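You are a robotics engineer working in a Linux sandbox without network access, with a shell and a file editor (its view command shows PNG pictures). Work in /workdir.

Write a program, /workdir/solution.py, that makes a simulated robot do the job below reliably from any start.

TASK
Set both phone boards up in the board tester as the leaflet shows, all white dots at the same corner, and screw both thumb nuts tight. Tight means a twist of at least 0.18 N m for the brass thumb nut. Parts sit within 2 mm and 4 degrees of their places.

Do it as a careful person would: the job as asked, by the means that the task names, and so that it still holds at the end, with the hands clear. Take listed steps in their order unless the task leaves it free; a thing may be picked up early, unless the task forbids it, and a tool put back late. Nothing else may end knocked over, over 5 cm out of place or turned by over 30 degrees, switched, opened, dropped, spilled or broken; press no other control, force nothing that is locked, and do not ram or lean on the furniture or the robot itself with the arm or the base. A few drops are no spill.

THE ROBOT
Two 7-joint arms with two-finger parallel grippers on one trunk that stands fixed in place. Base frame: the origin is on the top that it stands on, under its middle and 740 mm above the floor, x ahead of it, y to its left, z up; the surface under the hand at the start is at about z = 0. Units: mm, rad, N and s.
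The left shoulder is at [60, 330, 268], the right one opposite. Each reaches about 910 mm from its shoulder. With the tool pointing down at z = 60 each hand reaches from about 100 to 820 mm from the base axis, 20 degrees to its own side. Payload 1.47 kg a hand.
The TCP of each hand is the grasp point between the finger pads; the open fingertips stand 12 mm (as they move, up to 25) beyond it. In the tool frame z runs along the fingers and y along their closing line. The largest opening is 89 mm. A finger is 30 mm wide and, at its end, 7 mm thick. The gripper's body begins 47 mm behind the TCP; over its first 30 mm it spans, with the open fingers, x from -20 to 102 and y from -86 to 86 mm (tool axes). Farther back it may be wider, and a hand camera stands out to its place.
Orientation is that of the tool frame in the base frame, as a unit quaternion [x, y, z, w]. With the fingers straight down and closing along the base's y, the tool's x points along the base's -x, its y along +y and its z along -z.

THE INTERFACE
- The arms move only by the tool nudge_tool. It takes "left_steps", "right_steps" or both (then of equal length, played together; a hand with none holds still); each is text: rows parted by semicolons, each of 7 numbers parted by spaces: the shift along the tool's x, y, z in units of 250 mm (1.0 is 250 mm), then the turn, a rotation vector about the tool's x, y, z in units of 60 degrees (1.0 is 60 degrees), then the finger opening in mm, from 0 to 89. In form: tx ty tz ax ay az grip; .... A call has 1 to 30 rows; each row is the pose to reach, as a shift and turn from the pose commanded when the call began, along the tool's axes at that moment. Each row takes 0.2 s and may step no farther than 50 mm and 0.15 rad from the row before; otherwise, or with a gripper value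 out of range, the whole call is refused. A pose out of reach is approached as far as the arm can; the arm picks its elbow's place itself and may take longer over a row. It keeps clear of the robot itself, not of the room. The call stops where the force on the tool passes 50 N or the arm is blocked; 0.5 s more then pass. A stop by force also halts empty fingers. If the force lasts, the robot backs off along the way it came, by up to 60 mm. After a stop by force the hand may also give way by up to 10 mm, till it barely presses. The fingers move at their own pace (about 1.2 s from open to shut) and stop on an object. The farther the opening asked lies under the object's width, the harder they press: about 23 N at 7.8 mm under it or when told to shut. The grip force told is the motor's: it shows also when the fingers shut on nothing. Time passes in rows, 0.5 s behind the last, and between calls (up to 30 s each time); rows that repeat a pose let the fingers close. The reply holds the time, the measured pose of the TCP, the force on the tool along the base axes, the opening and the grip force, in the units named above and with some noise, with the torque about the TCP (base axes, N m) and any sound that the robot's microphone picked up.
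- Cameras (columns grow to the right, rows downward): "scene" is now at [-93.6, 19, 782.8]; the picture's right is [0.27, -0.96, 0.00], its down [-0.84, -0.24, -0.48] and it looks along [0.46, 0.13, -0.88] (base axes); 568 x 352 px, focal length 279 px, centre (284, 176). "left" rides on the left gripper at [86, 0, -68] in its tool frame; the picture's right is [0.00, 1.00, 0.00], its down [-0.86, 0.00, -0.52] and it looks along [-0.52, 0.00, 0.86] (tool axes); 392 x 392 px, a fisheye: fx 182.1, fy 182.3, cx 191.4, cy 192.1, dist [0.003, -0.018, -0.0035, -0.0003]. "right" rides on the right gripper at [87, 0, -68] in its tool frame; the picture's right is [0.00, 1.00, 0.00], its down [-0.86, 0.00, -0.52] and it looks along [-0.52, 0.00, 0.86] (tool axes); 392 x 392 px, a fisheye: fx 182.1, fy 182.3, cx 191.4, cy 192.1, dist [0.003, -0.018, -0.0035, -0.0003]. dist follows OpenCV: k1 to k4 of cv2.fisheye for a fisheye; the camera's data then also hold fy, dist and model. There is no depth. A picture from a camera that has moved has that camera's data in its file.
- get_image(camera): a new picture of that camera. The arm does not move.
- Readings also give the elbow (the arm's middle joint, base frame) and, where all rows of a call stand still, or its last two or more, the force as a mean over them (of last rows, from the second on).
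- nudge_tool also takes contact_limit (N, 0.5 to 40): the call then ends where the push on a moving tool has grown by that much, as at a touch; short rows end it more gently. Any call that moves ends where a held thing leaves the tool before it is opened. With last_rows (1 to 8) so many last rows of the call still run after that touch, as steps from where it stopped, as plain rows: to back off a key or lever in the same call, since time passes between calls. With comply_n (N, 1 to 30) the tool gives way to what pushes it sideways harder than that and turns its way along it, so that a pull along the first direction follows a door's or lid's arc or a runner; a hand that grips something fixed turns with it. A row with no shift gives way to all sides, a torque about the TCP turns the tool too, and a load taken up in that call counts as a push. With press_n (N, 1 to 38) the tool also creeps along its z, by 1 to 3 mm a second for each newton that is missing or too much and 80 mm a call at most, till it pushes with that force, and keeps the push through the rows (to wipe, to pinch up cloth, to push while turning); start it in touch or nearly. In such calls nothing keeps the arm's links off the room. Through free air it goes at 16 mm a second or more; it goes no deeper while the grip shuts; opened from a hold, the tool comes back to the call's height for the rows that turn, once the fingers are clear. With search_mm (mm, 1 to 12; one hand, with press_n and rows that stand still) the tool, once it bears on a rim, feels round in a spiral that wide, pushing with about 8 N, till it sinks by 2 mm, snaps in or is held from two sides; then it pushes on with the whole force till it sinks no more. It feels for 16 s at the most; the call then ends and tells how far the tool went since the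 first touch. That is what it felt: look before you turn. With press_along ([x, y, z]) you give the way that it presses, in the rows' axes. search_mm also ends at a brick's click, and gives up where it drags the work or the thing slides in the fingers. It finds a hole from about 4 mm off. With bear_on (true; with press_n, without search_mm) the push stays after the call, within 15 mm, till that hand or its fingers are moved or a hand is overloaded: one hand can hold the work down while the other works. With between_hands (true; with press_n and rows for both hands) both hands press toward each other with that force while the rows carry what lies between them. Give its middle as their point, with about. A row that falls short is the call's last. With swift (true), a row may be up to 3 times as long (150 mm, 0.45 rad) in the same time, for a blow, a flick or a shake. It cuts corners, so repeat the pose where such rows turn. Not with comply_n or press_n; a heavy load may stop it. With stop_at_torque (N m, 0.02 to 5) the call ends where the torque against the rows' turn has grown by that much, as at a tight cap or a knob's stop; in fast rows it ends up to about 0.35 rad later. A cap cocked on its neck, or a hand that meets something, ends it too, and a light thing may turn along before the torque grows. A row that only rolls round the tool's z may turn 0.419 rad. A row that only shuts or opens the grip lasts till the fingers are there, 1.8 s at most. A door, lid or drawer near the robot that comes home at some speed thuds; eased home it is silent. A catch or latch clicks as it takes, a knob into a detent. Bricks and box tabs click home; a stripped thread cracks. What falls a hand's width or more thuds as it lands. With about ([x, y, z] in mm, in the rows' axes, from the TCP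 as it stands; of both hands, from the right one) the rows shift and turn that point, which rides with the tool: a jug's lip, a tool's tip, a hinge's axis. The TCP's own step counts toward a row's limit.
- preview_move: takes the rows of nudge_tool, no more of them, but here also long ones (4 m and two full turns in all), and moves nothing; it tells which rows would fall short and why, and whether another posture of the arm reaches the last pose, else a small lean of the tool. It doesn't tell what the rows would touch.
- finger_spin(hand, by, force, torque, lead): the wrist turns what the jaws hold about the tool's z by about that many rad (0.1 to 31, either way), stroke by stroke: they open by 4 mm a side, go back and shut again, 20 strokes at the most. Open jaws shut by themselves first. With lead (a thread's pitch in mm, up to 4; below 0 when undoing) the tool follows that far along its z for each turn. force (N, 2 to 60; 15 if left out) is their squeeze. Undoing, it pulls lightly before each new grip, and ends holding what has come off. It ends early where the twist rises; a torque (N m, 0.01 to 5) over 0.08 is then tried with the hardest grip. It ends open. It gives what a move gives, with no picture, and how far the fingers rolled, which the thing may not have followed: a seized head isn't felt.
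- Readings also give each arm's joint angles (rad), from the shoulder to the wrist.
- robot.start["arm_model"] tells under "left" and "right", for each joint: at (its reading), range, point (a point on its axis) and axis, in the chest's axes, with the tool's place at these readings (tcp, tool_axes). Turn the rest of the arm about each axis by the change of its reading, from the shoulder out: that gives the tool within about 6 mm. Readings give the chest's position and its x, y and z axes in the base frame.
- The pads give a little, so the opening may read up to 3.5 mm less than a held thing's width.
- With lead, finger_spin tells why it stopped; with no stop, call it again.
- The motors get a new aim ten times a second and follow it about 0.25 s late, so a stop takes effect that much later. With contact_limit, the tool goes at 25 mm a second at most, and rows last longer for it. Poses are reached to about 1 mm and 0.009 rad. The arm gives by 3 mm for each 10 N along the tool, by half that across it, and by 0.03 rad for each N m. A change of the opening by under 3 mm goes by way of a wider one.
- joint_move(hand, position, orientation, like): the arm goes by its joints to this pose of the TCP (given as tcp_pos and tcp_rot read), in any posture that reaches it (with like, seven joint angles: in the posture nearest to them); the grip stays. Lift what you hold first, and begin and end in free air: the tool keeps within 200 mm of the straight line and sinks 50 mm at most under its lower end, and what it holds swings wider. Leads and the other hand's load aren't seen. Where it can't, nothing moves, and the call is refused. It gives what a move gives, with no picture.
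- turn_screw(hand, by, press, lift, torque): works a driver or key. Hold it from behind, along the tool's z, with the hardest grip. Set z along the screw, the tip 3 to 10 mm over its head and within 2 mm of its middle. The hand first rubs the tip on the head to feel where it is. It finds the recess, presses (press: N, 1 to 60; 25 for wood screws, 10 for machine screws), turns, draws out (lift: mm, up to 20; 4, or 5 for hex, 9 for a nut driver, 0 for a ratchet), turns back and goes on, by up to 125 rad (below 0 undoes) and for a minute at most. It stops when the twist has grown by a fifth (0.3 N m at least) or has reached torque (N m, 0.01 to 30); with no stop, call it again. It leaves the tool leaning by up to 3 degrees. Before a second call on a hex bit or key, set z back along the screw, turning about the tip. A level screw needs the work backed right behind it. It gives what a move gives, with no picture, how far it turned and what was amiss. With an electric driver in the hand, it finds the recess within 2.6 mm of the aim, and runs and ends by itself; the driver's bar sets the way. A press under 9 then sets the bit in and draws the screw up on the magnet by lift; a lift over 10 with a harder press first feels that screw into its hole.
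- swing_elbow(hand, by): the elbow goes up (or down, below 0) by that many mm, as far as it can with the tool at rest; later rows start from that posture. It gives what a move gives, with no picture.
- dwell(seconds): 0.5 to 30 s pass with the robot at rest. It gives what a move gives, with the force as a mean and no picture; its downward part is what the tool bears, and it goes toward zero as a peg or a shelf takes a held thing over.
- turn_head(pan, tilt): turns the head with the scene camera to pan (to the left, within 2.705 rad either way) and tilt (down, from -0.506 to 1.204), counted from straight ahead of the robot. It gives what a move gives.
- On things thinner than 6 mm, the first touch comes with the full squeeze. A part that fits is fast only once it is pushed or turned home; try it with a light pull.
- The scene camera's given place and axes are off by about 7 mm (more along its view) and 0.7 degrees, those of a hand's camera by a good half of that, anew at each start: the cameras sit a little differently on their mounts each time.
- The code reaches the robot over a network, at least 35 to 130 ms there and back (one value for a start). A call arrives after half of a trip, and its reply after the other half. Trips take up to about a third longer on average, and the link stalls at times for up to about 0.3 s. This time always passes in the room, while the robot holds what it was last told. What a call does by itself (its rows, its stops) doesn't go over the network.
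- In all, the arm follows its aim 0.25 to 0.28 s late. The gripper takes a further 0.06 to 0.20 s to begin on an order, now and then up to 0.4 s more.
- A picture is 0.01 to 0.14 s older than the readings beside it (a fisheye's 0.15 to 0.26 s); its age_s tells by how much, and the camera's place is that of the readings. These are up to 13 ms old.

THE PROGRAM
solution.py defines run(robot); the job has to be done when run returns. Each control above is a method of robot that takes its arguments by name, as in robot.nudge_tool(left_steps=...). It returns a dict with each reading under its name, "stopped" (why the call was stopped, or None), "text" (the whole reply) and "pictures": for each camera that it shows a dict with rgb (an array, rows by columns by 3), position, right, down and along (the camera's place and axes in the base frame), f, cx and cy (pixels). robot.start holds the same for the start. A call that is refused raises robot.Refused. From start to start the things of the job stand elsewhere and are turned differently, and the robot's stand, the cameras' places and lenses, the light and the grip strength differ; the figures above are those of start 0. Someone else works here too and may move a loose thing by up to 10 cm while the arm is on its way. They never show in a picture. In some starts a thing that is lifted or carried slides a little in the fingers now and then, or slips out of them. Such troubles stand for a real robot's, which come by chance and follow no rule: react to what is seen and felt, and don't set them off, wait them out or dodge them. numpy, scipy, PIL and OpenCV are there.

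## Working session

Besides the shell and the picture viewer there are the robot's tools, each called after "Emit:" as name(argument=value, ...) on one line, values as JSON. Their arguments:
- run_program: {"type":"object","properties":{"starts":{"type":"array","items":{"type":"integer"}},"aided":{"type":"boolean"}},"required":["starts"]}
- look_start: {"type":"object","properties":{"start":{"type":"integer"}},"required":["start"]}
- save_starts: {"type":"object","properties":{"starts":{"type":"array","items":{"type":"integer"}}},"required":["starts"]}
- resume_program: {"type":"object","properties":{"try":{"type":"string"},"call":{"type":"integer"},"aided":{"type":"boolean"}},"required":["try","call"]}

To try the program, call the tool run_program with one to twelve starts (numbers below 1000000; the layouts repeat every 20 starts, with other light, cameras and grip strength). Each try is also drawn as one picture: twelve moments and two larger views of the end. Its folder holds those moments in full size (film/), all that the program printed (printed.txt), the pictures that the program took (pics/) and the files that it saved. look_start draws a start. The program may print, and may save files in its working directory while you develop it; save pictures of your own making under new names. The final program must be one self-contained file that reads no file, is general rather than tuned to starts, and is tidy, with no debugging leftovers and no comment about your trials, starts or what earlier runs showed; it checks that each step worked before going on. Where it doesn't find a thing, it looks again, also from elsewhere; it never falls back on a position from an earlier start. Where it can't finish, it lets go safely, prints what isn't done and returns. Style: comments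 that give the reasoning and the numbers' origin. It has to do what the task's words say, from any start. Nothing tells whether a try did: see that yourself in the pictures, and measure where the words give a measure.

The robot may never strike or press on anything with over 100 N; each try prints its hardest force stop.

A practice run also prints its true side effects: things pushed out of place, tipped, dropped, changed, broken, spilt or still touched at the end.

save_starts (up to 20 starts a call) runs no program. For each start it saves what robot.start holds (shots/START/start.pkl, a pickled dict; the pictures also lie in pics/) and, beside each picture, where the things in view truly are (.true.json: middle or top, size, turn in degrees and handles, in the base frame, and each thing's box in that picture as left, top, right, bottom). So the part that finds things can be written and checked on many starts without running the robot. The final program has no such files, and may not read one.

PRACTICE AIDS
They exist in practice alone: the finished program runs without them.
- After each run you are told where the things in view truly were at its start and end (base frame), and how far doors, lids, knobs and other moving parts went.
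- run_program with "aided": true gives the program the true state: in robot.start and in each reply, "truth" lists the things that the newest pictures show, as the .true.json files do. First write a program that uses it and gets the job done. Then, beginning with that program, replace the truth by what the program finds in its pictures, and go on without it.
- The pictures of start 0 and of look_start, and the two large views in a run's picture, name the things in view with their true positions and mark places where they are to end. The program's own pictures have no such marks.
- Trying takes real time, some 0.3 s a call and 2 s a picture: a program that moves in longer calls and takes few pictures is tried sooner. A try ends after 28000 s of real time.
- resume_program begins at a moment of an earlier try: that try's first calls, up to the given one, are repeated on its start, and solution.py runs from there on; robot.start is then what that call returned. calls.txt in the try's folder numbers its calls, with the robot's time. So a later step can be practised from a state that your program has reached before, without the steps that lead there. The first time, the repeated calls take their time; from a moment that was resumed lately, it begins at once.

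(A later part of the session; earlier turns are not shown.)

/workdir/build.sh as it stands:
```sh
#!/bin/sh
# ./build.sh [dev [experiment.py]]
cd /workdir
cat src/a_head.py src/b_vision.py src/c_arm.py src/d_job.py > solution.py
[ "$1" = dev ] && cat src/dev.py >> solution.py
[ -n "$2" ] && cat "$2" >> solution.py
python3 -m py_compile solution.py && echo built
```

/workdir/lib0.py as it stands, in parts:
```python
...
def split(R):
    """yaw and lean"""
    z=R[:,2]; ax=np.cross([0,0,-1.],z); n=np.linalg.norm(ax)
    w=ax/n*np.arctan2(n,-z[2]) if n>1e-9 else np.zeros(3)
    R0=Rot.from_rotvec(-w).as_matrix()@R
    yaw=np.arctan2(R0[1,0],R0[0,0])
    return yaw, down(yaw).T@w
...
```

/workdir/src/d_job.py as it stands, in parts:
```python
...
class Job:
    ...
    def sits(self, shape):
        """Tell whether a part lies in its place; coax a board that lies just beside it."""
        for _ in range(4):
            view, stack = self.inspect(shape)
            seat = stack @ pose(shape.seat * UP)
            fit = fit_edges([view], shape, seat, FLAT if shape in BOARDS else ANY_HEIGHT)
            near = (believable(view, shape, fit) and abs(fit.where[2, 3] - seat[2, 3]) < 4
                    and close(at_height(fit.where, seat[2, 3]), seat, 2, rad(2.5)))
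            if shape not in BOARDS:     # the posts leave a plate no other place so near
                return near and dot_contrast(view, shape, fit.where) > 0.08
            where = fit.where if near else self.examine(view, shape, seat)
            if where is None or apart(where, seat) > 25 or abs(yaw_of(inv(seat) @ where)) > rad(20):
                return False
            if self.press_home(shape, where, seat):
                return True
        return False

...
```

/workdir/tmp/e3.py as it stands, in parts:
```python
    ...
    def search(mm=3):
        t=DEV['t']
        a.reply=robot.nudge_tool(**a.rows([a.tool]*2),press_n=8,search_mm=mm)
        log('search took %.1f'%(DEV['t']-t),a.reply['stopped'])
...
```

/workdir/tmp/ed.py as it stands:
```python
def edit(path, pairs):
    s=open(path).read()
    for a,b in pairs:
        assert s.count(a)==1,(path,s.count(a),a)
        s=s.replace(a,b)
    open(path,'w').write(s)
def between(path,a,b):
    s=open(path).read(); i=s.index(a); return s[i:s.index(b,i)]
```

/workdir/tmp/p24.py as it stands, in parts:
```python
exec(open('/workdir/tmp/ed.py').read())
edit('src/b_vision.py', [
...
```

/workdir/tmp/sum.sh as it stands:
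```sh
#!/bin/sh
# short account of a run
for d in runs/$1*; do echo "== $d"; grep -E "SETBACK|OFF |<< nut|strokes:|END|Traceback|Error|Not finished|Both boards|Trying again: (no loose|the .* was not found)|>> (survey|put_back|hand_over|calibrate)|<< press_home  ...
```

Emit:
run_program(starts=[56,39,38,32,33], aided=true)

```text
start 56: the program ran to its end; ended at 806 s after 514 calls; force stops 0; side effects: none; picture: runs/024_start56/film.png
truly, at the start (base frame, mm): tester base middle [241.0, 188.0, 29.0], turned 151.0 degrees; locating plate middle [302.0, 395.0, 22.0], turned -87.0 degrees; signal board middle [385.0, 42.0, 19.0], turned -85.0 degrees; pin plate middle [387.0, 400.0, 22.0], turned -87.0 degrees; logic board middle [313.0, 36.0, 19.0], turned -85.0 degrees; pressure plate middle [217.0, 391.0, 21.0], turned -87.0 degrees; brass thumb nut middle [301.0, -102.0, 8.0], turned 37.0 degrees; brass thumb nut middle [469.0, -78.0, 8.0], turned 34.0 degrees; board tester leaflet middle [586.0, 255.0, 133.0], turned -94.0 degrees; plate rest middle [302.0, 395.0, 9.0], turned -87.0 degrees; board rest middle [352.0, 11.0, 9.0], turned -85.0 degrees; insulating tape middle [660.0, -300.0, 10.0], turned -90.0 degrees
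truly, at the end (base frame, mm): tester base middle [240.0, 188.0, 29.0], turned 151.0 degrees; locating plate middle [240.0, 189.0, 25.0], turned 151.0 degrees; pin plate middle [240.0, 188.0, 34.0], turned 151.0 degrees; logic board middle [240.0, 188.0, 37.0], turned 151.0 degrees; pressure plate middle [240.0, 188.0, 42.0], turned 151.0 degrees; brass thumb nut middle [199.0, 212.0, 54.0], turned -36.0 degrees; brass thumb nut middle [282.0, 165.0, 54.0], turned -108.0 degrees; plate rest middle [302.0, 395.0, 9.0], turned -87.0 degrees; board rest middle [352.0, 11.0, 9.0], turned -85.0 degrees; board tester leaflet middle [586.0, 255.0, 133.0], turned -94.0 degrees
                                                                                                  .                                                                                                                                                                                                                                                                                                                                                                                                               .                                                                                                                                                                                                                                                                                                                                                                                                               .                                                                                                                                                                                                                                                                                                                                                                                                               .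                                                                                                                                                                                                                                                                                                                                                                                                               .                                                                                                                                                                                                                                                                                                                                                                                                               .                                                                                                                                                                                                                                                                                                                                                                                                               .

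start 39: the program ran to its end; ended at 894 s after 542 calls; force stops 0; side effects: none; picture: runs/024_start39/film.png
truly, at the start (base frame, mm): tester base middle [231.0, 166.0, 29.0], turned 104.0 degrees; locating plate middle [378.0, 378.0, 22.0], turned -72.0 degrees; signal board middle [368.0, -15.0, 19.0], turned -88.0 degrees; pin plate middle [459.0, 404.0, 22.0], turned -72.0 degrees; logic board middle [296.0, -17.0, 19.0], turned -88.0 degrees; pressure plate middle [297.0, 351.0, 21.0], turned -72.0 degrees; brass thumb nut middle [211.0, -17.0, 8.0], turned 64.0 degrees; brass thumb nut middle [472.0, -57.0, 8.0], turned -155.0 degrees; board rest middle [333.0, -44.0, 9.0], turned -88.0 degrees; board tester leaflet middle [645.0, 107.0, 133.0], turned -87.0 degrees; plate rest middle [378.0, 378.0, 9.0], turned -72.0 degrees; insulating tape middle [660.0, -350.0, 10.0], turned -90.0 degrees
truly, at the end (base frame, mm): tester base middle [230.0, 166.0, 29.0], turned 103.0 degrees; locating plate middle [230.0, 166.0, 25.0], turned 103.0 degrees; pin plate middle [230.0, 167.0, 34.0], turned 104.0 degrees; logic board middle [230.0, 167.0, 37.0], turned 104.0 degrees; pressure plate middle [230.0, 166.0, 42.0], turned 103.0 degrees; brass thumb nut middle [241.0, 120.0, 54.0], turned -177.0 degrees; brass thumb nut middle [219.0, 213.0, 54.0], turned 70.0 degrees; plate rest middle [378.0, 378.0, 9.0], turned -72.0 degrees; board rest middle [333.0, -44.0, 9.0], turned -88.0 degrees
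                                                                                                  .                                                                                                                                                                                                                                                                                                                                                                                                               .                                                                                                                                                                                                                                                                                                                                                                                                               .                                                                                                                                                                                                                                                                                                                                                                                                               .                                                                                                                                                                                                                                                                                                                                                                                                               .                                                                                                                                                                                                                                                                                                                                                                                                               .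                                                                                                                                                                                                                                                                                                                                                                                                               .

start 38: the program ran to its end; ended at 763 s after 497 calls; force stops 0; side effects: none; picture: runs/024_start38/film.png
truly, at the start (base frame, mm): tester base middle [231.0, 75.0, 29.0], turned -106.0 degrees; locating plate middle [412.0, 338.0, 22.0], turned -90.0 degrees; signal board middle [453.0, -60.0, 19.0], turned -91.0 degrees; pin plate middle [497.0, 338.0, 22.0], turned -90.0 degrees; logic board middle [381.0, -58.0, 19.0], turned -91.0 degrees; pressure plate middle [327.0, 338.0, 21.0], turned -90.0 degrees; brass thumb nut middle [198.0, -98.0, 8.0], turned 139.0 degrees; brass thumb nut middle [294.0, -151.0, 8.0], turned 115.0 degrees; board rest middle [417.0, -87.0, 9.0], turned -91.0 degrees; board tester leaflet middle [616.0, 24.0, 133.0], turned -91.0 degrees; plate rest middle [412.0, 338.0, 9.0], turned -90.0 degrees; insulating tape middle [660.0, -400.0, 10.0], turned -90.0 degrees
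truly, at the end (base frame, mm): tester base middle [231.0, 75.0, 29.0], turned -106.0 degrees; locating plate middle [232.0, 75.0, 25.0], turned -106.0 degrees; pin plate middle [231.0, 75.0, 34.0], turned -106.0 degrees; logic board middle [231.0, 74.0, 37.0], turned -105.0 degrees; pressure plate middle [232.0, 74.0, 42.0], turned -106.0 degrees; brass thumb nut middle [244.0, 121.0, 54.0], turned -107.0 degrees; brass thumb nut middle [219.0, 29.0, 54.0], turned 62.0 degrees; board rest middle [417.0, -87.0, 9.0], turned -91.0 degrees; board tester leaflet middle [616.0, 24.0, 133.0], turned -91.0 degrees; plate rest middle [412.0, 338.0, 9.0], turned -90.0 degrees
                                                                                                  .                                                                                                                                                                                                                                                                                                                                                                                                               .                                                                                                                                                                                                                                                                                                                                                                                                               .                                                                                                                                                                                                                                                                                                                                                                                                               .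                                                                                                                                                                                                                                                                                                                                                                                                               .                                                                                                                                                                                                                                                                                                                                                                                                               .                                                                                                                                                                                                                                                                                                                                                                                                               .

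start 32: the program ran to its end; ended at 986 s after 552 calls; force stops 0; side effects: none; picture: runs/024_start32/film.png
truly, at the start (base frame, mm): tester base middle [287.0, 131.0, 29.0], turned 37.0 degrees; locating plate middle [350.0, 369.0, 22.0], turned -94.0 degrees; signal board middle [350.0, -75.0, 19.0], turned -110.0 degrees; pin plate middle [435.0, 363.0, 22.0], turned -94.0 degrees; logic board middle [283.0, -50.0, 19.0], turned -110.0 degrees; pressure plate middle [266.0, 376.0, 21.0], turned -94.0 degrees; brass thumb nut middle [283.0, -131.0, 17.0], turned -54.0 degrees; brass thumb nut middle [468.0, -96.0, 8.0], turned 45.0 degrees; board rest middle [307.0, -89.0, 9.0], turned -110.0 degrees; board tester leaflet middle [600.0, 162.0, 133.0], turned -91.0 degrees; insulating tape middle [610.0, -350.0, 10.0], turned -90.0 degrees; plate rest middle [350.0, 369.0, 9.0], turned -94.0 degrees
truly, at the end (base frame, mm): tester base middle [286.0, 132.0, 29.0], turned 38.0 degrees; locating plate middle [286.0, 131.0, 25.0], turned 38.0 degrees; pin plate middle [286.0, 132.0, 34.0], turned 37.0 degrees; logic board middle [287.0, 132.0, 37.0], turned 37.0 degrees; pressure plate middle [286.0, 132.0, 42.0], turned 38.0 degrees; brass thumb nut middle [324.0, 161.0, 54.0], turned -142.0 degrees; brass thumb nut middle [248.0, 103.0, 54.0], turned -117.0 degrees; plate rest middle [350.0, 369.0, 9.0], turned -94.0 degrees; board tester leaflet middle [600.0, 162.0, 133.0], turned -91.0 degrees; board rest middle [307.0, -89.0, 9.0], turned -110.0 degrees
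                                                                                                  .                                                                                                                                                                                                                                                                                                                                                                                                               .                                                                                                                                                                                                                                                                                                                                                                                                               .                                                                                                                                                                                                                                                                                                                                                                                                               .                                                                                                                                                                                                                                                                                                                                                                                                               .                                                                                                                                                                                                                                                                                                                                                                                                               .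                                                                                                                                                                                                                                                                                                                                                                                                               .

start 33: the program ran to its end; ended at 895 s after 532 calls; force stops 0; side effects: none; picture: runs/024_start33/film.png
truly, at the start (base frame, mm): tester base middle [352.0, 2.0, 29.0], turned -19.0 degrees; locating plate middle [338.0, 207.0, 22.0], turned -67.0 degrees; signal board middle [421.0, -143.0, 19.0], turned -82.0 degrees; pin plate middle [416.0, 241.0, 22.0], turned -67.0 degrees; logic board middle [350.0, -153.0, 19.0], turned -82.0 degrees; pressure plate middle [260.0, 174.0, 21.0], turned -67.0 degrees; brass thumb nut middle [153.0, -44.0, 8.0], turned -29.0 degrees; brass thumb nut middle [461.0, -221.0, 17.0], turned 156.0 degrees; plate rest middle [338.0, 207.0, 9.0], turned -67.0 degrees; board rest middle [389.0, -175.0, 9.0], turned -82.0 degrees; board tester leaflet middle [623.0, -26.0, 133.0], turned -93.0 degrees; insulating tape middle [660.0, -450.0, 10.0], turned -90.0 degrees
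truly, at the end (base frame, mm): tester base middle [352.0, 3.0, 29.0], turned -19.0 degrees; locating plate middle [352.0, 3.0, 25.0], turned -18.0 degrees; pin plate middle [352.0, 3.0, 34.0], turned -19.0 degrees; logic board middle [353.0, 3.0, 37.0], turned -19.0 degrees; pressure plate middle [352.0, 3.0, 42.0], turned -19.0 degrees; brass thumb nut middle [397.0, -13.0, 54.0], turned 23.0 degrees; brass thumb nut middle [307.0, 18.0, 54.0], turned -28.0 degrees; board tester leaflet middle [623.0, -26.0, 133.0], turned -93.0 degrees; board rest middle [389.0, -175.0, 9.0], turned -82.0 degrees; plate rest middle [338.0, 207.0, 9.0], turned -67.0 degrees
                                                                                                  .                                                                                                                                                                                                                                                                                                                                                                                                               .                                                                                                                                                                                                                                                                                                                                                                                                               .                                                                                                                                                                                                                                                                                                                                                                                                               .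                                                                                                                                                                                                                                                                                                                                                                                                               .                                                                                                                                                                                                                                                                                                                                                                                                               .                                                                                                                                                                                                                                                                                                                                                                                                               .
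```

```bash
cd /workdir; tmp/sum.sh 024 150 | grep -v "<< nut\|>> calibrate"; grep -h "finger_spin" -A1 runs/024_start56/printed.txt | cut -c1-900 | tail -6
```

```text
== runs/024_start32
  76.4 OFF locating plate [0.64 0.05 0.45] yaw -0.34 tilt 0.0 q 0.93 dot 0.72 T [287.0, 131.0] yaw 37.0 tilt 0 z [20.0, 29.0]
 124.0 OFF signal board [-0.11 -0.26 -0.00] yaw 0.15 tilt 0.0 q 1.00  T [287.0, 130.0] yaw 38.0 tilt 0 z [26.0, 29.0]
 182.9 OFF pin plate [-0.23 -0.00 0.77] yaw -0.11 tilt 0.0 q 0.91 dot 0.72 T [287.0, 131.0] yaw 37.0 tilt 0 z [29.0, 38.0]
 233.8 OFF logic board [-0.00 -0.16 0.00] yaw -0.00 tilt 0.0 q 0.89  T [287.0, 131.0] yaw 37.0 tilt 0 z [35.0, 38.0]
 291.6 OFF pressure plate [-0.40 -0.43 0.73] yaw 0.05 tilt 0.0 q 0.89 dot 0.79 T [287.0, 131.0] yaw 38.0 tilt 0 z [38.0, 46.0]
        fingers rolled: 18.85 | strokes: 7
        fingers rolled: 20.42 | strokes: 7
        fingers rolled: 20.543 | strokes: 9
        fingers rolled: 10.123 | strokes: 8
        fingers rolled: 0.017 | strokes: 2 | stopped: the twist at the wrist rose to the torque asked for
        fingers rolled: 15.813 | strokes: 7
        fingers rolled: 10.35 | strokes: 9
        fingers rolled: 0.035 | strokes: 2 | stopped: the twist at the wrist rose to the torque asked for
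        fingers rolled: 0.14 | strokes: 2 | stopped: the twist at the wrist rose to the torque asked for
Both boards are set up in the tester and both thumb nuts are tight.
 986.1 END real 776 s, calls 552, looks 54
== runs/024_start33
  77.0 OFF locating plate [-0.22 0.07 -0.83] yaw 0.17 tilt 0.0 q 0.93 dot 0.75 T [352.0, 2.0] yaw -18.0 tilt 0 z [20.0, 29.0]
 123.9 OFF signal board [0.02 -0.32 0.00] yaw -0.43 tilt 0.0 q 0.86  T [351.0, 2.0] yaw -18.0 tilt 0 z [26.0, 29.0]
 187.7 OFF pin plate [0.45 0.20 -0.08] yaw 0.13 tilt 0.0 q 0.85 dot 0.61 T [352.0, 2.0] yaw -19.0 tilt 0 z [29.0, 38.0]
 231.0 OFF logic board [0.18 0.03 0.00] yaw -0.23 tilt 0.0 q 0.78  T [353.0, 2.0] yaw -19.0 tilt 0 z [35.0, 38.0]
 284.0 OFF pressure plate [0.46 0.19 0.05] yaw 0.01 tilt 0.0 q 0.84 dot 0.71 T [352.0, 2.0] yaw -19.0 tilt 0 z [38.0, 46.0]
        fingers rolled: 18.85 | strokes: 7
 406.2 >> survey -0.8
        fingers rolled: 20.246 | strokes: 7
        fingers rolled: 18.588 | strokes: 9 | stopped: the twist at the wrist rose to the torque asked for
        fingers rolled: 16.912 | strokes: 8 | stopped: it turns too hard, or the strokes slip, at about 0.23 N m
        fingers rolled: 12.043 | strokes: 8
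        fingers rolled: 0.017 | strokes: 2 | stopped: the twist at the wrist rose to the torque asked for
        fingers rolled: 0.017 | strokes: 2 | stopped: the twist at the wrist rose to the torque asked for
Both boards are set up in the tester and both thumb nuts are tight.
 894.7 END real 717 s, calls 532, looks 55
== runs/024_start38
  85.6 OFF locating plate [-0.09 0.28 1.11] yaw 0.00 tilt 0.0 q 0.94 dot 0.70 T [232.0, 75.0] yaw -106.0 tilt 0 z [20.0, 29.0]
 129.5 OFF signal board [-0.39 0.10 0.00] yaw -0.05 tilt 0.0 q 0.94  T [232.0, 75.0] yaw -106.0 tilt 0 z [26.0, 29.0]
 193.4 OFF pin plate [0.11 0.21 2.03] yaw 0.03 tilt 0.0 q 0.93 dot 0.55 T [232.0, 75.0] yaw -106.0 tilt 0 z [29.0, 38.0]
 234.5 OFF logic board [-1.36 -0.22 0.00] yaw -0.11 tilt 0.0 q 0.76  T [231.0, 75.0] yaw -106.0 tilt 0 z [35.0, 38.0]
 299.2 OFF pressure plate [0.60 -0.04 2.52] yaw -0.01 tilt 0.0 q 0.92 dot 0.71 T [232.0, 74.0] yaw -106.0 tilt 0 z [38.0, 46.0]
        fingers rolled: 18.85 | strokes: 7
        fingers rolled: 14.573 | strokes: 6
        fingers rolled: 19.548 | strokes: 7
        fingers rolled: 18.692 | strokes: 8 | stopped: the twist at the wrist rose to the torque asked for
        fingers rolled: 3.944 | strokes: 3 | stopped: the twist at the wrist rose to the torque asked for
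        fingers rolled: 0.279 | strokes: 2 | stopped: the twist at the wrist rose to the torque asked for
Both boards are set up in the tester and both thumb nuts are tight.
 763.0 END real 631 s, calls 497, looks 53
== runs/024_start39
  93.2 OFF locating plate [0.01 -0.02 -1.75] yaw -0.12 tilt 0.0 q 0.89 dot 0.76 T [231.0, 166.0] yaw 104.0 tilt 0 z [20.0, 29.0]
 148.6 OFF signal board [-0.27 -0.12 -0.00] yaw 0.05 tilt 0.0 q 0.90  T [231.0, 166.0] yaw 104.0 tilt 0 z [26.0, 29.0]
 219.5 OFF pin plate [-0.63 -0.15 -1.01] yaw 0.08 tilt 0.0 q 0.93 dot 0.73 T [231.0, 166.0] yaw 104.0 tilt 0 z [29.0, 38.0]
 273.7 OFF logic board [-1.82 -0.00 0.00] yaw -0.42 tilt 0.0 q 0.76  T [231.0, 164.0] yaw 103.0 tilt 3 z [35.0, 41.0]
 289.2 << press_home False
 292.8 OFF logic board [0.07 -0.48 -0.00] yaw -0.06 tilt 0.0 q 0.86  T [231.0, 167.0] yaw 104.0 tilt 0 z [35.0, 38.0]
 362.8 OFF pressure plate [-0.45 -0.29 -0.37] yaw -0.00 tilt 0.0 q 0.82 dot 0.84 T [231.0, 166.0] yaw 104.0 tilt 0 z [38.0, 46.0]
 408.0 #371 TEXT ['went: [0.3, 2.0, -5.4]', 'stopped in row 2 (left hand): it sank and bears again, or is held from two sides; the commanded pose is n
        fingers rolled: 18.85 | strokes: 7
        fingers rolled: 20.42 | strokes: 7
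        fingers rolled: 19.007 | strokes: 9 | stopped: the twist at the wrist rose to the torque asked for
        fingers rolled: 15.08 | strokes: 7 | stopped: it turns too hard, or the strokes slip, at about 0.25 N m
        fingers rolled: 6.283 | strokes: 5 | stopped: the twist at the wrist rose to the torque asked for
        fingers rolled: 0.017 | strokes: 2 | stopped: the twist at the wrist rose to the torque asked for
Both boards are set up in the tester and both thumb nuts are tight.
 893.5 END real 701 s, calls 542, looks 52
== runs/024_start56
  90.8 OFF locating plate [0.36 -0.22 -1.68] yaw 0.07 tilt 0.0 q 0.86 dot 0.76 T [240.0, 189.0] yaw 151.0 tilt 0 z [20.0, 29.0]
 149.1 OFF signal board [-0.47 0.00 -0.00] yaw -0.25 tilt 0.0 q 0.92  T [241.0, 188.0] yaw 151.0 tilt 0 z [26.0, 29.0]
 221.2 OFF pin plate [0.25 0.01 -1.02] yaw -0.03 tilt 0.0 q 0.87 dot 0.74 T [240.0, 188.0] yaw 151.0 tilt 0 z [29.0, 38.0]
 275.6 OFF logic board [-0.58 0.29 0.00] yaw 0.12 tilt 0.0 q 0.88  T [240.0, 188.0] yaw 151.0 tilt 0 z [35.0, 38.0]
 339.6 OFF pressure plate [0.26 0.01 -0.07] yaw 0.07 tilt 0.0 q 0.85 dot 0.84 T [241.0, 188.0] yaw 151.0 tilt 0 z [38.0, 46.0]
        fingers rolled: 18.85 | strokes: 7
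 492.7 #408 joint_move 'left', 'position': [195.1, 211.4, 149.0], 'like': [0.442, -1.094, -1.0, 3.161, -1.0, 1.075, 0.918], 'orientation': [0.97025035
        fingers rolled: 20.42 | strokes: 7
        fingers rolled: 19.129 | strokes: 8 | stopped: the twist at the wrist rose to the torque asked for
        fingers rolled: 16.319 | strokes: 7 | stopped: the twist at the wrist rose to the torque asked for
        fingers rolled: 0.384 | strokes: 2 | stopped: the twist at the wrist rose to the torque asked for
Both boards are set up in the tester and both thumb nuts are tight.
 805.9 END real 623 s, calls 514, looks 48
--
 749.6 #466 finger_spin {'hand': 'left', 'by': 31, 'torque': 0.3, 'lead': np.float64(1.0)} 
      t: 749.6 | left_tcp_pos: [283.2, 165.1, 76.8] | left_tcp_rot: [0.023, 1.0, -0.001, -0.002] | left_wrist_force: [1.0, 0.5, 1.0] | left_mean force: [0.02, 0.12, 0.1] | left_wrist_torque: [-0.01, 0.02, -0.03] | left_finger_gap: 38.5 | left_finger_force: 0.1 | left_joint angles: [1.122, -0.426, -0.565, 2.894, -0.37, 0.649, -2.288] | left_elbow: [48.7, 414.2, 551.9] | fingers rolled: 16.319 | strokes: 7 | stopped: the twist at the wrist rose to the torque asked for
--
 793.4 #499 finger_spin {'hand': 'left', 'by': 31, 'torque': 0.22, 'lead': np.float64(1.0)} 
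      t: 793.4 | left_tcp_pos: [197.5, 211.5, 78.3] | left_tcp_rot: [0.999, 0.044, -0.003, 0.0] | left_wrist_force: [-0.3, 0.2, -0.5] | left_mean force: [-0.17, -0.1, 0.23] | left_wrist_torque: [0.01, -0.02, -0.02] | left_finger_gap: 39.7 | left_finger_force: 0.1 | left_joint angles: [1.23, -1.138, -0.817, 3.154, -0.815, 1.133, 1.325] | left_elbow: [10.3, 578.5, 423.7] | fingers rolled: 0.384 | strokes: 2 | stopped: the twist at the wrist rose to the torque asked for
```

```bash
cd /workdir; cat > tmp/t44.py <<'E'
import re,glob,collections,numpy as np
D=collections.defaultdict(list)
seat={'locating plate':20,'signal board':26,'pin plate':29,'logic board':35,'pressure plate':38}
for f in sorted(glob.glob('/workdir/runs/02[0-9]_*/printed.txt')):
    run=f.split('/')[-2]
    for l in open(f):
        m=re.search(r'OFF (\w+ \w+) \[(\S+) (\S+) (\S+)\] yaw (\S+) tilt \S+ q (\S+)(?: dot (\S+))?.*tilt (\d+) z \[(\S+),',l)
        if m and m.group(8)=='0' and abs(float(m.group(9))-seat[m.group(1)])<0.6:
            D[m.group(1)].append([float(x or 0) for x in m.groups()[1:7]])
        m=re.search(r'SLIDE (\w+ \w+) .* q (\S+)',l)
        if m: D['hand '+m.group(1)].append([float(m.group(2))])
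        m=re.search(r'fit_edges tester base .* q (\S+) n (\d+)',l)
        if m: D['base'].append([float(m.group(1)),float(m.group(2))])
np.set_printoptions(precision=2,suppress=True,linewidth=170)
for k,v in D.items():
    v=np.array(v); print(k,len(v),'min',v.min(0),'max',v.max(0),'sd',v.std(0), 'lowest q',np.sort(v[:,4 if v.shape[1]>2 else 0])[:5])
E
python3 tmp/t44.py; grep -h SETBACK runs/02[0-9]_*/printed.txt | sed -E 's/^ *[0-9.]+ SETBACK //; s/row [0-9]+/row N/' | sort | uniq -c | sort -rn | cut -c1-150
```

```text
base 500 min [ 0.61 51.  ] max [  1. 488.] sd [ 0.06 80.75] lowest q [0.61 0.67 0.69 0.74 0.74]
hand locating plate 22 min [0.9] max [0.97] sd [0.02] lowest q [0.9  0.91 0.91 0.92 0.92]
locating plate 22 min [-0.5  -0.29 -1.75 -0.37  0.86  0.6 ] max [0.64 0.28 1.11 0.27 0.95 0.81] sd [0.27 0.16 0.72 0.15 0.02 0.05] lowest q [0.86 0.88 0.88 0.89 0.89]
hand signal board 22 min [0.73] max [1.] sd [0.07] lowest q [0.73 0.73 0.85 0.86 0.88]
signal board 23 min [-0.61 -0.32 -0.   -0.49  0.85  0.  ] max [ 0.33  0.44 -0.    0.36  1.    0.  ] sd [0.26 0.21 0.   0.25 0.05 0.  ] lowest q [0.85 0.86 0.9  0.9  0.92]
hand pin plate 23 min [0.87] max [0.99] sd [0.03] lowest q [0.87 0.88 0.89 0.89 0.91]
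pin plate 22 min [-0.7  -0.36 -1.02 -0.37  0.82  0.45] max [0.81 0.22 2.03 0.13 0.94 0.79] sd [0.41 0.17 0.66 0.11 0.04 0.1 ] lowest q [0.82 0.84 0.85 0.85 0.85]
hand logic board 22 min [0.73] max [1.] sd [0.08] lowest q [0.73 0.75 0.77 0.85 0.86]
logic board 26 min [-1.36 -0.48  0.   -1.63  0.66  0.  ] max [0.41 0.74 0.   1.1  1.   0.  ] sd [0.36 0.22 0.   0.47 0.08 0.  ] lowest q [0.66 0.76 0.76 0.77 0.78]
hand pressure plate 22 min [0.78] max [0.97] sd [0.04] lowest q [0.78 0.82 0.89 0.9  0.91]
pressure plate 22 min [-0.58 -0.45 -0.37 -0.17  0.73  0.61] max [0.69 0.38 2.52 0.28 0.92 0.89] sd [0.39 0.23 0.57 0.11 0.04 0.09] lowest q [0.73 0.8  0.8  0.82 0.82]
hand thumb nut 58 min [0.31] max [1.] sd [0.13] lowest q [0.31 0.44 0.5  0.83 0.88]
     19 the fingers met something on the way to the thumb nut
     12 the thumb nut has slid down in the fingers
      9 the left arm stopped: stopped in row N (left hand): the held thing left the tool; the commanded pose is now the measured one
      5 the thumb nut slipped out of the fingers
      3 the thumb nut is not where it was seen
      3 the thumb nut is not in the hand as it should be
      3 the fingers did not close on the thumb nut
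      2 the views of the tester do not agree
      2 the thumb nut does not go onto its post
      2 the signal board slipped out of the fingers
      2 the pressure plate slipped out of the fingers
      2 the logic board is not in its place
      2 the fingers met something on the way to the pressure plate
      1 the signal board has to be set down and taken anew
      1 the pressure plate lay upside down
      1 the pin plate slipped out of the fingers
      1 the pin plate is not where it was seen
      1 the left arm stopped: it fell short
      1 no hand can get there
```

```bash
cd /workdir; python3 - <<'E'
exec(open('/workdir/tmp/ed.py').read())
edit('src/d_job.py', [("abs(fit.where[2, 3] - seat[2, 3]) < 4", "abs(fit.where[2, 3] - seat[2, 3]) < 5")])
E
./build.sh dev
cat > tmp/s2.sh <<'E'
#!/bin/sh
# troubles only
for d in runs/$1*; do echo "== $d"; grep -E "SETBACK|END|Traceback|Error|Not finished|Both boards|Trying again: (no loose|the .* was not found)|>> (survey|put_back|hand_over)|<< press_home False|joint_move|SLIDE.* -?[1-9][0-9]*\.[0-9]+\] " $d/printed.txt | sed -E 's/\{.hand.: //; s/stopped in row.*\): //; s/; the commanded.*//' | cut -c1-${2:-120}; done
E
chmod +x tmp/s2.sh
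```

```text
built
```

Emit:
run_program(starts=[40,46,34,57,42], aided=true)

```text
start 40: the program ran to its end; ended at 1685 s after 1274 calls; force stops 0; side effects: none; picture: runs/025_start40/film.png
truly, at the start (base frame, mm): tester base middle [256.0, 22.0, 29.0], turned 85.0 degrees; locating plate middle [370.0, 289.0, 22.0], turned -103.0 degrees; signal board middle [489.0, -83.0, 19.0], turned -101.0 degrees; pin plate middle [453.0, 270.0, 22.0], turned -103.0 degrees; logic board middle [418.0, -69.0, 19.0], turned -101.0 degrees; pressure plate middle [287.0, 308.0, 21.0], turned -103.0 degrees; brass thumb nut middle [241.0, -213.0, 8.0], turned -54.0 degrees; brass thumb nut middle [493.0, -173.0, 17.0], turned -91.0 degrees; board tester leaflet middle [659.0, 14.0, 133.0], turned -88.0 degrees; board rest middle [448.0, -103.0, 9.0], turned -101.0 degrees; plate rest middle [370.0, 289.0, 9.0], turned -103.0 degrees
truly, at the end (base frame, mm): tester base middle [257.0, 22.0, 29.0], turned 85.0 degrees; locating plate middle [256.0, 23.0, 25.0], turned 85.0 degrees; pin plate middle [256.0, 22.0, 34.0], turned 85.0 degrees; logic board middle [256.0, 22.0, 37.0], turned 85.0 degrees; pressure plate middle [257.0, 23.0, 42.0], turned 84.0 degrees; brass thumb nut middle [261.0, 70.0, 54.0], turned -140.0 degrees; brass thumb nut middle [252.0, -25.0, 54.0], turned -5.0 degrees; plate rest middle [370.0, 289.0, 9.0], turned -103.0 degrees; board rest middle [448.0, -103.0, 9.0], turned -101.0 degrees; board tester leaflet middle [659.0, 14.0, 133.0], turned -88.0 degrees
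                                                                                                  .                                                                                                                                                                                                                                                                                                                                                                                                               .                                                                                                                                                                                                                                                                                                                                                                                                               .                                                                                                                                                                                                                                                                                                                                                                                                               .                                                                                                                                                                                                                                                                                                                                                                                                               .                                                                                                                                                                                                                                                                                                                                                                                                               .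                                                                                                                                                                                                                                                                                                                                                                                                               .

start 46: the program ran to its end; ended at 962 s after 645 calls; force stops 0; side effects: none; picture: runs/025_start46/film.png
truly, at the start (base frame, mm): tester base middle [330.0, 229.0, 29.0], turned -13.0 degrees; locating plate middle [308.0, 430.0, 22.0], turned -68.0 degrees; signal board middle [283.0, 100.0, 19.0], turned -78.0 degrees; pin plate middle [387.0, 461.0, 22.0], turned -68.0 degrees; logic board middle [213.0, 85.0, 19.0], turned -78.0 degrees; pressure plate middle [229.0, 399.0, 21.0], turned -68.0 degrees; brass thumb nut middle [310.0, -146.0, 8.0], turned -64.0 degrees; brass thumb nut middle [460.0, -101.0, 8.0], turned -129.0 degrees; board tester leaflet middle [644.0, 93.0, 133.0], turned -90.0 degrees; plate rest middle [308.0, 430.0, 9.0], turned -68.0 degrees; board rest middle [254.0, 65.0, 9.0], turned -78.0 degrees
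truly, at the end (base frame, mm): tester base middle [330.0, 229.0, 29.0], turned -13.0 degrees; locating plate middle [330.0, 229.0, 25.0], turned -13.0 degrees; pin plate middle [330.0, 229.0, 34.0], turned -13.0 degrees; logic board middle [330.0, 228.0, 37.0], turned -13.0 degrees; pressure plate middle [330.0, 229.0, 42.0], turned -13.0 degrees; brass thumb nut middle [283.0, 240.0, 54.0], turned 33.0 degrees; brass thumb nut middle [377.0, 218.0, 54.0], turned 119.0 degrees; board rest middle [254.0, 65.0, 9.0], turned -78.0 degrees; plate rest middle [308.0, 430.0, 9.0], turned -68.0 degrees; board tester leaflet middle [644.0, 93.0, 133.0], turned -90.0 degrees
                                                                                                  .                                                                                                                                                                                                                                                                                                                                                                                                               .                                                                                                                                                                                                                                                                                                                                                                                                               .                                                                                                                                                                                                                                                                                                                                                                                                               .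                                                                                                                                                                                                                                                                                                                                                                                                               .                                                                                                                                                                                                                                                                                                                                                                                                               .                                                                                                                                                                                                                                                                                                                                                                                                               .

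start 34: the program ran to its end; ended at 835 s after 495 calls; force stops 0; side effects: none; picture: runs/025_start34/film.png
truly, at the start (base frame, mm): tester base middle [301.0, 193.0, 29.0], turned -142.0 degrees; locating plate middle [353.0, 402.0, 22.0], turned -102.0 degrees; signal board middle [326.0, -3.0, 19.0], turned -105.0 degrees; pin plate middle [437.0, 385.0, 22.0], turned -102.0 degrees; logic board middle [257.0, 16.0, 19.0], turned -105.0 degrees; pressure plate middle [270.0, 420.0, 21.0], turned -102.0 degrees; brass thumb nut middle [284.0, -215.0, 8.0], turned 50.0 degrees; brass thumb nut middle [402.0, -142.0, 8.0], turned 132.0 degrees; board tester leaflet middle [605.0, 155.0, 133.0], turned -91.0 degrees; plate rest middle [353.0, 402.0, 9.0], turned -102.0 degrees; board rest middle [284.0, -20.0, 9.0], turned -105.0 degrees
truly, at the end (base frame, mm): tester base middle [301.0, 193.0, 29.0], turned -141.0 degrees; locating plate middle [300.0, 193.0, 25.0], turned -141.0 degrees; pin plate middle [300.0, 193.0, 34.0], turned -141.0 degrees; logic board middle [300.0, 194.0, 37.0], turned -141.0 degrees; pressure plate middle [301.0, 193.0, 42.0], turned -142.0 degrees; brass thumb nut middle [338.0, 223.0, 54.0], turned 96.0 degrees; brass thumb nut middle [263.0, 164.0, 54.0], turned 49.0 degrees; board rest middle [284.0, -20.0, 9.0], turned -105.0 degrees; plate rest middle [353.0, 402.0, 9.0], turned -102.0 degrees; board tester leaflet middle [605.0, 155.0, 133.0], turned -91.0 degrees
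                                                                                                  .                                                                                                                                                                                                                                                                                                                                                                                                               .                                                                                                                                                                                                                                                                                                                                                                                                               .                                                                                                                                                                                                                                                                                                                                                                                                               .                                                                                                                                                                                                                                                                                                                                                                                                               .                                                                                                                                                                                                                                                                                                                                                                                                               .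                                                                                                                                                                                                                                                                                                                                                                                                               .

start 57: the program ran to its end; ended at 672 s after 621 calls; force stops 0; side effects: none; picture: runs/025_start57/film.png
truly, at the start (base frame, mm): tester base middle [336.0, 132.0, 29.0], turned -118.0 degrees; locating plate middle [287.0, 378.0, 22.0], turned -97.0 degrees; signal board middle [362.0, -43.0, 19.0], turned -95.0 degrees; pin plate middle [372.0, 368.0, 22.0], turned -97.0 degrees; logic board middle [290.0, -36.0, 19.0], turned -95.0 degrees; pressure plate middle [203.0, 388.0, 21.0], turned -97.0 degrees; brass thumb nut middle [388.0, -151.0, 12.0], turned 118.0 degrees; brass thumb nut middle [405.0, -82.0, 12.0], turned -87.0 degrees; board rest middle [324.0, -68.0, 9.0], turned -95.0 degrees; board tester leaflet middle [559.0, 51.0, 133.0], turned -95.0 degrees; insulating tape middle [610.0, -350.0, 10.0], turned -90.0 degrees; plate rest middle [287.0, 378.0, 9.0], turned -97.0 degrees
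truly, at the end (base frame, mm): tester base middle [336.0, 132.0, 29.0], turned -118.0 degrees; locating plate middle [335.0, 132.0, 25.0], turned -118.0 degrees; pin plate middle [336.0, 132.0, 34.0], turned -118.0 degrees; pressure plate middle [336.0, 133.0, 42.0], turned -118.0 degrees; brass thumb nut middle [388.0, -152.0, 12.0], turned 118.0 degrees; brass thumb nut middle [358.0, 175.0, 57.0], turned -35.0 degrees; board rest middle [324.0, -68.0, 9.0], turned -95.0 degrees; board tester leaflet middle [559.0, 51.0, 133.0], turned -95.0 degrees; insulating tape middle [610.0, -350.0, 10.0], turned -90.0 degrees
                                                                                                  .                                                                                                                                                                                                                                                                                                                                                                                                               .                                                                                                                                                                                                                                                                                                                                                                                                               .                                                                                                                                                                                                                                                                                                                                                                                                               .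                                                                                                                                                                                                                                                                                                                                                                                                               .                                                                                                                                                                                                                                                                                                                                                                                                               .                                                                                                                                                                                                                                                                                                                                                                                                               .

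start 42: the program ran to its end; ended at 988 s after 607 calls; force stops 0; side effects: none; picture: runs/025_start42/film.png
truly, at the start (base frame, mm): tester base middle [133.0, 95.0, 29.0], turned 92.0 degrees; locating plate middle [325.0, 362.0, 22.0], turned -73.0 degrees; signal board middle [348.0, 65.0, 19.0], turned -89.0 degrees; pin plate middle [406.0, 387.0, 22.0], turned -73.0 degrees; logic board middle [276.0, 63.0, 19.0], turned -89.0 degrees; pressure plate middle [244.0, 336.0, 21.0], turned -73.0 degrees; brass thumb nut middle [388.0, -199.0, 8.0], turned 35.0 degrees; brass thumb nut middle [463.0, -48.0, 8.0], turned -25.0 degrees; board tester leaflet middle [609.0, 150.0, 133.0], turned -90.0 degrees; plate rest middle [325.0, 362.0, 9.0], turned -73.0 degrees; board rest middle [312.0, 36.0, 9.0], turned -89.0 degrees
truly, at the end (base frame, mm): tester base middle [133.0, 96.0, 29.0], turned 92.0 degrees; locating plate middle [133.0, 96.0, 25.0], turned 92.0 degrees; pin plate middle [133.0, 95.0, 34.0], turned 92.0 degrees; logic board middle [132.0, 95.0, 37.0], turned 92.0 degrees; pressure plate middle [132.0, 96.0, 42.0], turned 92.0 degrees; brass thumb nut middle [131.0, 144.0, 54.0], turned -85.0 degrees; brass thumb nut middle [134.0, 48.0, 54.0], turned 121.0 degrees; board rest middle [312.0, 36.0, 9.0], turned -89.0 degrees; plate rest middle [325.0, 362.0, 9.0], turned -73.0 degrees
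                                                                                                  .                                                                                                                                                                                                                                                                                                                                                                                                               .                                                                                                                                                                                                                                                                                                                                                                                                               .                                                                                                                                                                                                                                                                                                                                                                                                               .                                                                                                                                                                                                                                                                                                                                                                                                               .                                                                                                                                                                                                                                                                                                                                                                                                               .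                                                                                                                                                                                                                                                                                                                                                                                                               .
```

```bash
cd /workdir; tmp/s2.sh 025
```

```text
== runs/025_start34
Both boards are set up in the tester and both thumb nuts are tight.
 835.1 END real 695 s, calls 495, looks 48
== runs/025_start40
 289.6 << press_home False
 308.7 << press_home False
 328.0 << press_home False
 346.1 << press_home False
 346.1 SETBACK the logic board is not in its place
 372.6 << press_home False
 390.2 << press_home False
 407.6 << press_home False
 425.0 << press_home False
 441.6 SETBACK the fingers did not close on the logic board
 472.6 << press_home False
 492.9 << press_home False
 511.6 << press_home False
 531.4 << press_home False
 547.5 SETBACK the fingers did not close on the logic board
 577.7 << press_home False
 596.8 << press_home False
 615.6 << press_home False
 634.0 << press_home False
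 648.4 SETBACK the fingers met something on the way to the logic board
 676.6 << press_home False
 695.1 << press_home False
 712.7 << press_home False
 730.4 << press_home False
 751.2 SETBACK the fingers met something on the way to the logic board
 787.0 << press_home False
 804.8 << press_home False
 822.2 << press_home False
 839.8 << press_home False
 858.5 SETBACK the fingers met something on the way to the logic board
 891.9 << press_home False
 910.0 << press_home False
 927.8 << press_home False
1181.4 SETBACK the fingers did not close on the thumb nut
Both boards are set up in the tester and both thumb nuts are tight.
1685.0 END real 1357 s, calls 1274, looks 117
== runs/025_start42
 381.3 SETBACK the left arm stopped: the held thing left the tool
 409.1 SETBACK the thumb nut slipped out of the fingers
Both boards are set up in the tester and both thumb nuts are tight.
 988.1 END real 807 s, calls 607, looks 61
== runs/025_start46
 245.6 SETBACK the logic board is not in the hand as it should be
 245.6 >> put_back
 410.1 SETBACK the fingers did not close on the thumb nut
 538.7 SETBACK the thumb nut is not where it was seen
Both boards are set up in the tester and both thumb nuts are tight.
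 962.3 END real 741 s, calls 645, looks 62
== runs/025_start57
 137.5 << press_home False
 228.2 SLIDE logic board [-0.13 0.00 -2.54] yaw -0.00 tilt 4.3 q 0.87
 311.8 SETBACK no hand can get there
 343.6 >> put_back
 483.9 SETBACK no hand can get there
 483.9 >> survey -0.8
 511.9 SETBACK no hand can get there
 511.9 >> survey 0.8
 538.6 SETBACK no hand can get there
Trying again: no loose thumb nut was found within reach
 547.6 SETBACK no hand can get there
 547.6 >> survey -0.8
 575.9 SETBACK no hand can get there
 575.9 >> survey 0.8
 602.7 SETBACK no hand can get there
Trying again: no loose thumb nut was found within reach
 611.6 SETBACK no hand can get there
 611.6 >> survey -0.8
 640.2 SETBACK no hand can get there
 640.2 >> survey 0.8
 667.1 SETBACK no hand can get there
Not finished, as too many attempts failed, the last as no loose thumb nut was found within reach. Not done: 2 of the thu
 672.4 END real 518 s, calls 621, looks 78
```

```bash
cd /workdir; awk '$1+0>=295 && $1+0<=345' runs/025_start57/printed.txt | grep -v "  grip \|settle in" | cut -c1-220; echo ...; awk '$1+0>=470 && $1+0<=490' runs/025_start57/printed.txt | grep -v "  grip \|settle in" | cut -c1-220
```

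```text
 296.5 #287   press 0 went [ -0.1  -0.1 -15.2] F [-2.6, 1.2, 4.7]
 297.7 #288   feel from [0.   0.   5.53] TOUCH miss [0.   0.   5.73] rot [-0.  0.  0.] z 62.2 F [-1.5, 0.4, 1.7] gap 40.0
 301.9 >> sits pressure plate
 304.7 #297 look 25 left [354.5 161.7 100.0] yaw -118.0 lean [0.1 0.6] j7 -82 elbow z 565 
 304.7    fit_edges tester base [336.12 131.95 -0.20] yaw -117.98 tilt 0.0 q 0.93 n 115 TRUE [336.0, 132.0] yaw -118.0 tilt 0 z [0.0, 58.0] 
 304.7 OFF pressure plate [-0.36 0.20 0.65] yaw -0.09 tilt 0.0 q 0.89 dot 0.76 TRUE [336.0, 133.0] yaw -118.0 tilt 0 z [38.0, 46.0]
 304.7    fit_edges pressure plate [336.47 132.17 38.45] yaw -118.06 tilt 0.0 q 0.89 n 117 TRUE [336.0, 133.0] yaw -118.0 tilt 0 z [38.0, 46.0] 
 304.7 << sits True
 304.7 >> fetch_nut
 304.7    spot thumb nut ['0.47 [390. -74.]', '0.43 [ 378. -140.]']
 304.7    spot thumb nut ['0.65 [ 380. -156.]', '0.50 [394. -86.]']
 308.9 #302 look 26 left [394.1 -89.4 98.1] yaw -108.2 lean [-0.4 -0.4] j7 -62 elbow z 520 
 308.9    spot thumb nut ['0.71 [ 388. -154.]', '0.54 [402. -84.]', '0.15 [270. -32.]', '0.14 [388. -30.]']
 311.8 #307 look 27 left [387.7 -154.7 90.7] yaw -108.3 lean [ 0.2 -0.2] j7 -58 elbow z 493 
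 311.8    fit_nut [388.86 -145.06 5.93] yaw 5.08 tilt 55.6 axis [-0.06 -0.82  0.56] misfit 0.0132 TRUE [388.0, -151.0] yaw 118.0 tilt 50 z [-6.0, 29.0]
 311.8    fit_edges thumb nut(u) [388.96 -153.40 4.65] yaw 0.00 tilt 0.0 q 0.48 n 48 TRUE [388.0, -151.0] yaw 118.0 tilt 50 z [-6.0, 29.0] 
 311.8    fit_edges thumb nut [389.19 -153.28 -2.21] yaw -0.00 tilt 0.0 q 0.61 n 46 TRUE [388.0, -151.0] yaw 118.0 tilt 50 z [-6.0, 29.0] 
 311.8 SETBACK no hand can get there
 315.7 #312 look 28 left [399.6 -17.5 99.8] yaw -102.6 lean [-0.3  0.4] j7 -62 elbow z 539 
 315.7    spot thumb nut ['0.49 [402. -82.]', '0.47 [ 388. -154.]', '0.14 [272. -12.]', '0.13 [390. -22.]']
 319.0 #317 look 29 left [402.8 -83.1 90.5] yaw -131.3 lean [ 0.  -0.4] j7 -85 elbow z 519 
 319.0    fit_nut [398.29 -81.84 6.44] yaw 29.19 tilt 61.5 axis [ 0.88 -0.03  0.48] misfit 0.0200 TRUE [405.0, -82.0] yaw -87.0 tilt 55 z [-6.0, 29.0]
 319.0    fit_edges thumb nut(u) [407.34 -80.31 -2.05] yaw -0.00 tilt 0.0 q 0.38 n 38 TRUE [405.0, -82.0] yaw -87.0 tilt 55 z [-6.0, 29.0] 
 319.0    fit_edges thumb nut [406.23 -82.59 2.02] yaw 0.00 tilt 0.0 q 0.52 n 39 TRUE [405.0, -82.0] yaw -87.0 tilt 55 z [-6.0, 29.0] 
 325.7 >> take thumb nut   3.5
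 332.7 #327   approach in 5 calls miss [0.04 0.26 0.29] rot [-0.11 -0.13  0.14]
 335.5 #328   feel from [ 0.04  0.26 15.93] free miss [ 0.24 -0.44 -0.27] rot [-0.11 -0.13  0.14] z 33.5 F [-0.6, -0.5, -0.3] gap 36.0
 341.7 #335 look 30 left [405.9 -82.8 35.4] yaw -1.8 lean [-0.2 29.7] j7 54 elbow z 472 
 341.7    best_fit thumb nut [401.34 -82.78 19.22] yaw 29.32 tilt 61.6 q 0.94
 341.7    note held says [399.56 -82.72 7.30] yaw 29.37 tilt 61.7 bias [0. 0. 0.] TRUE [405.0, -82.0] yaw -83.0 tilt 53 z [-6.0, 29.0]
 343.6 >> put_back
...
 473.6 #395 look 35 left [309.7 113.3 104.3] yaw 41.2 lean [ 0.2 -0.4] j7 82 elbow z 565 
 473.6    fit_edges tester base [336.14 132.09 0.17] yaw -117.99 tilt 0.0 q 0.89 n 110 TRUE [336.0, 132.0] yaw -118.0 tilt 0 z [0.0, 58.0] 
 475.8 #398 look 36 left [359.2 174.3 105.4] yaw 41.2 lean [ 0.1 -0. ] j7 71 elbow z 567 
 475.8    best_fit thumb nut [358.79 174.61 49.82] yaw -117.99 tilt 0.0 q 0.90
 475.8 << nut height 3.82 TRUE [358.0, 175.0] yaw -35.0 tilt 0 z [49.0, 64.0]
 475.8 >> fetch_nut
 475.8    spot thumb nut ['0.43 [ 378. -140.]']
 475.8    spot thumb nut ['0.65 [ 380. -156.]']
 480.6 #403 look 37 left [313.5 -160.8 99.5] yaw 12.4 lean [ 0.1 -0.4] j7 78 elbow z 515 
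 480.6    spot thumb nut ['0.61 [ 388. -154.]', '0.14 [272. -32.]', '0.13 [392. -30.]', '0.11 [254. -82.]']
 483.9 #408 look 38 left [389.7 -154.1 91.3] yaw 40.9 lean [-0.2 -0.1] j7 98 elbow z 494 
 483.9    fit_nut [388.62 -145.43 3.91] yaw -6.39 tilt 55.9 axis [-0.13 -0.82  0.56] misfit 0.0178 TRUE [388.0, -152.0] yaw 118.0 tilt 50 z [-6.0, 29.0]
 483.9    fit_edges thumb nut(u) [386.77 -152.59 2.93] yaw 0.00 tilt 0.0 q 0.38 n 45 TRUE [388.0, -152.0] yaw 118.0 tilt 50 z [-6.0, 29.0] 
 483.9    fit_edges thumb nut [387.61 -153.00 0.30] yaw -0.00 tilt 0.0 q 0.45 n 39 TRUE [388.0, -152.0] yaw 118.0 tilt 50 z [-6.0, 29.0] 
 483.9 SETBACK no hand can get there
 483.9 >> survey -0.8
```

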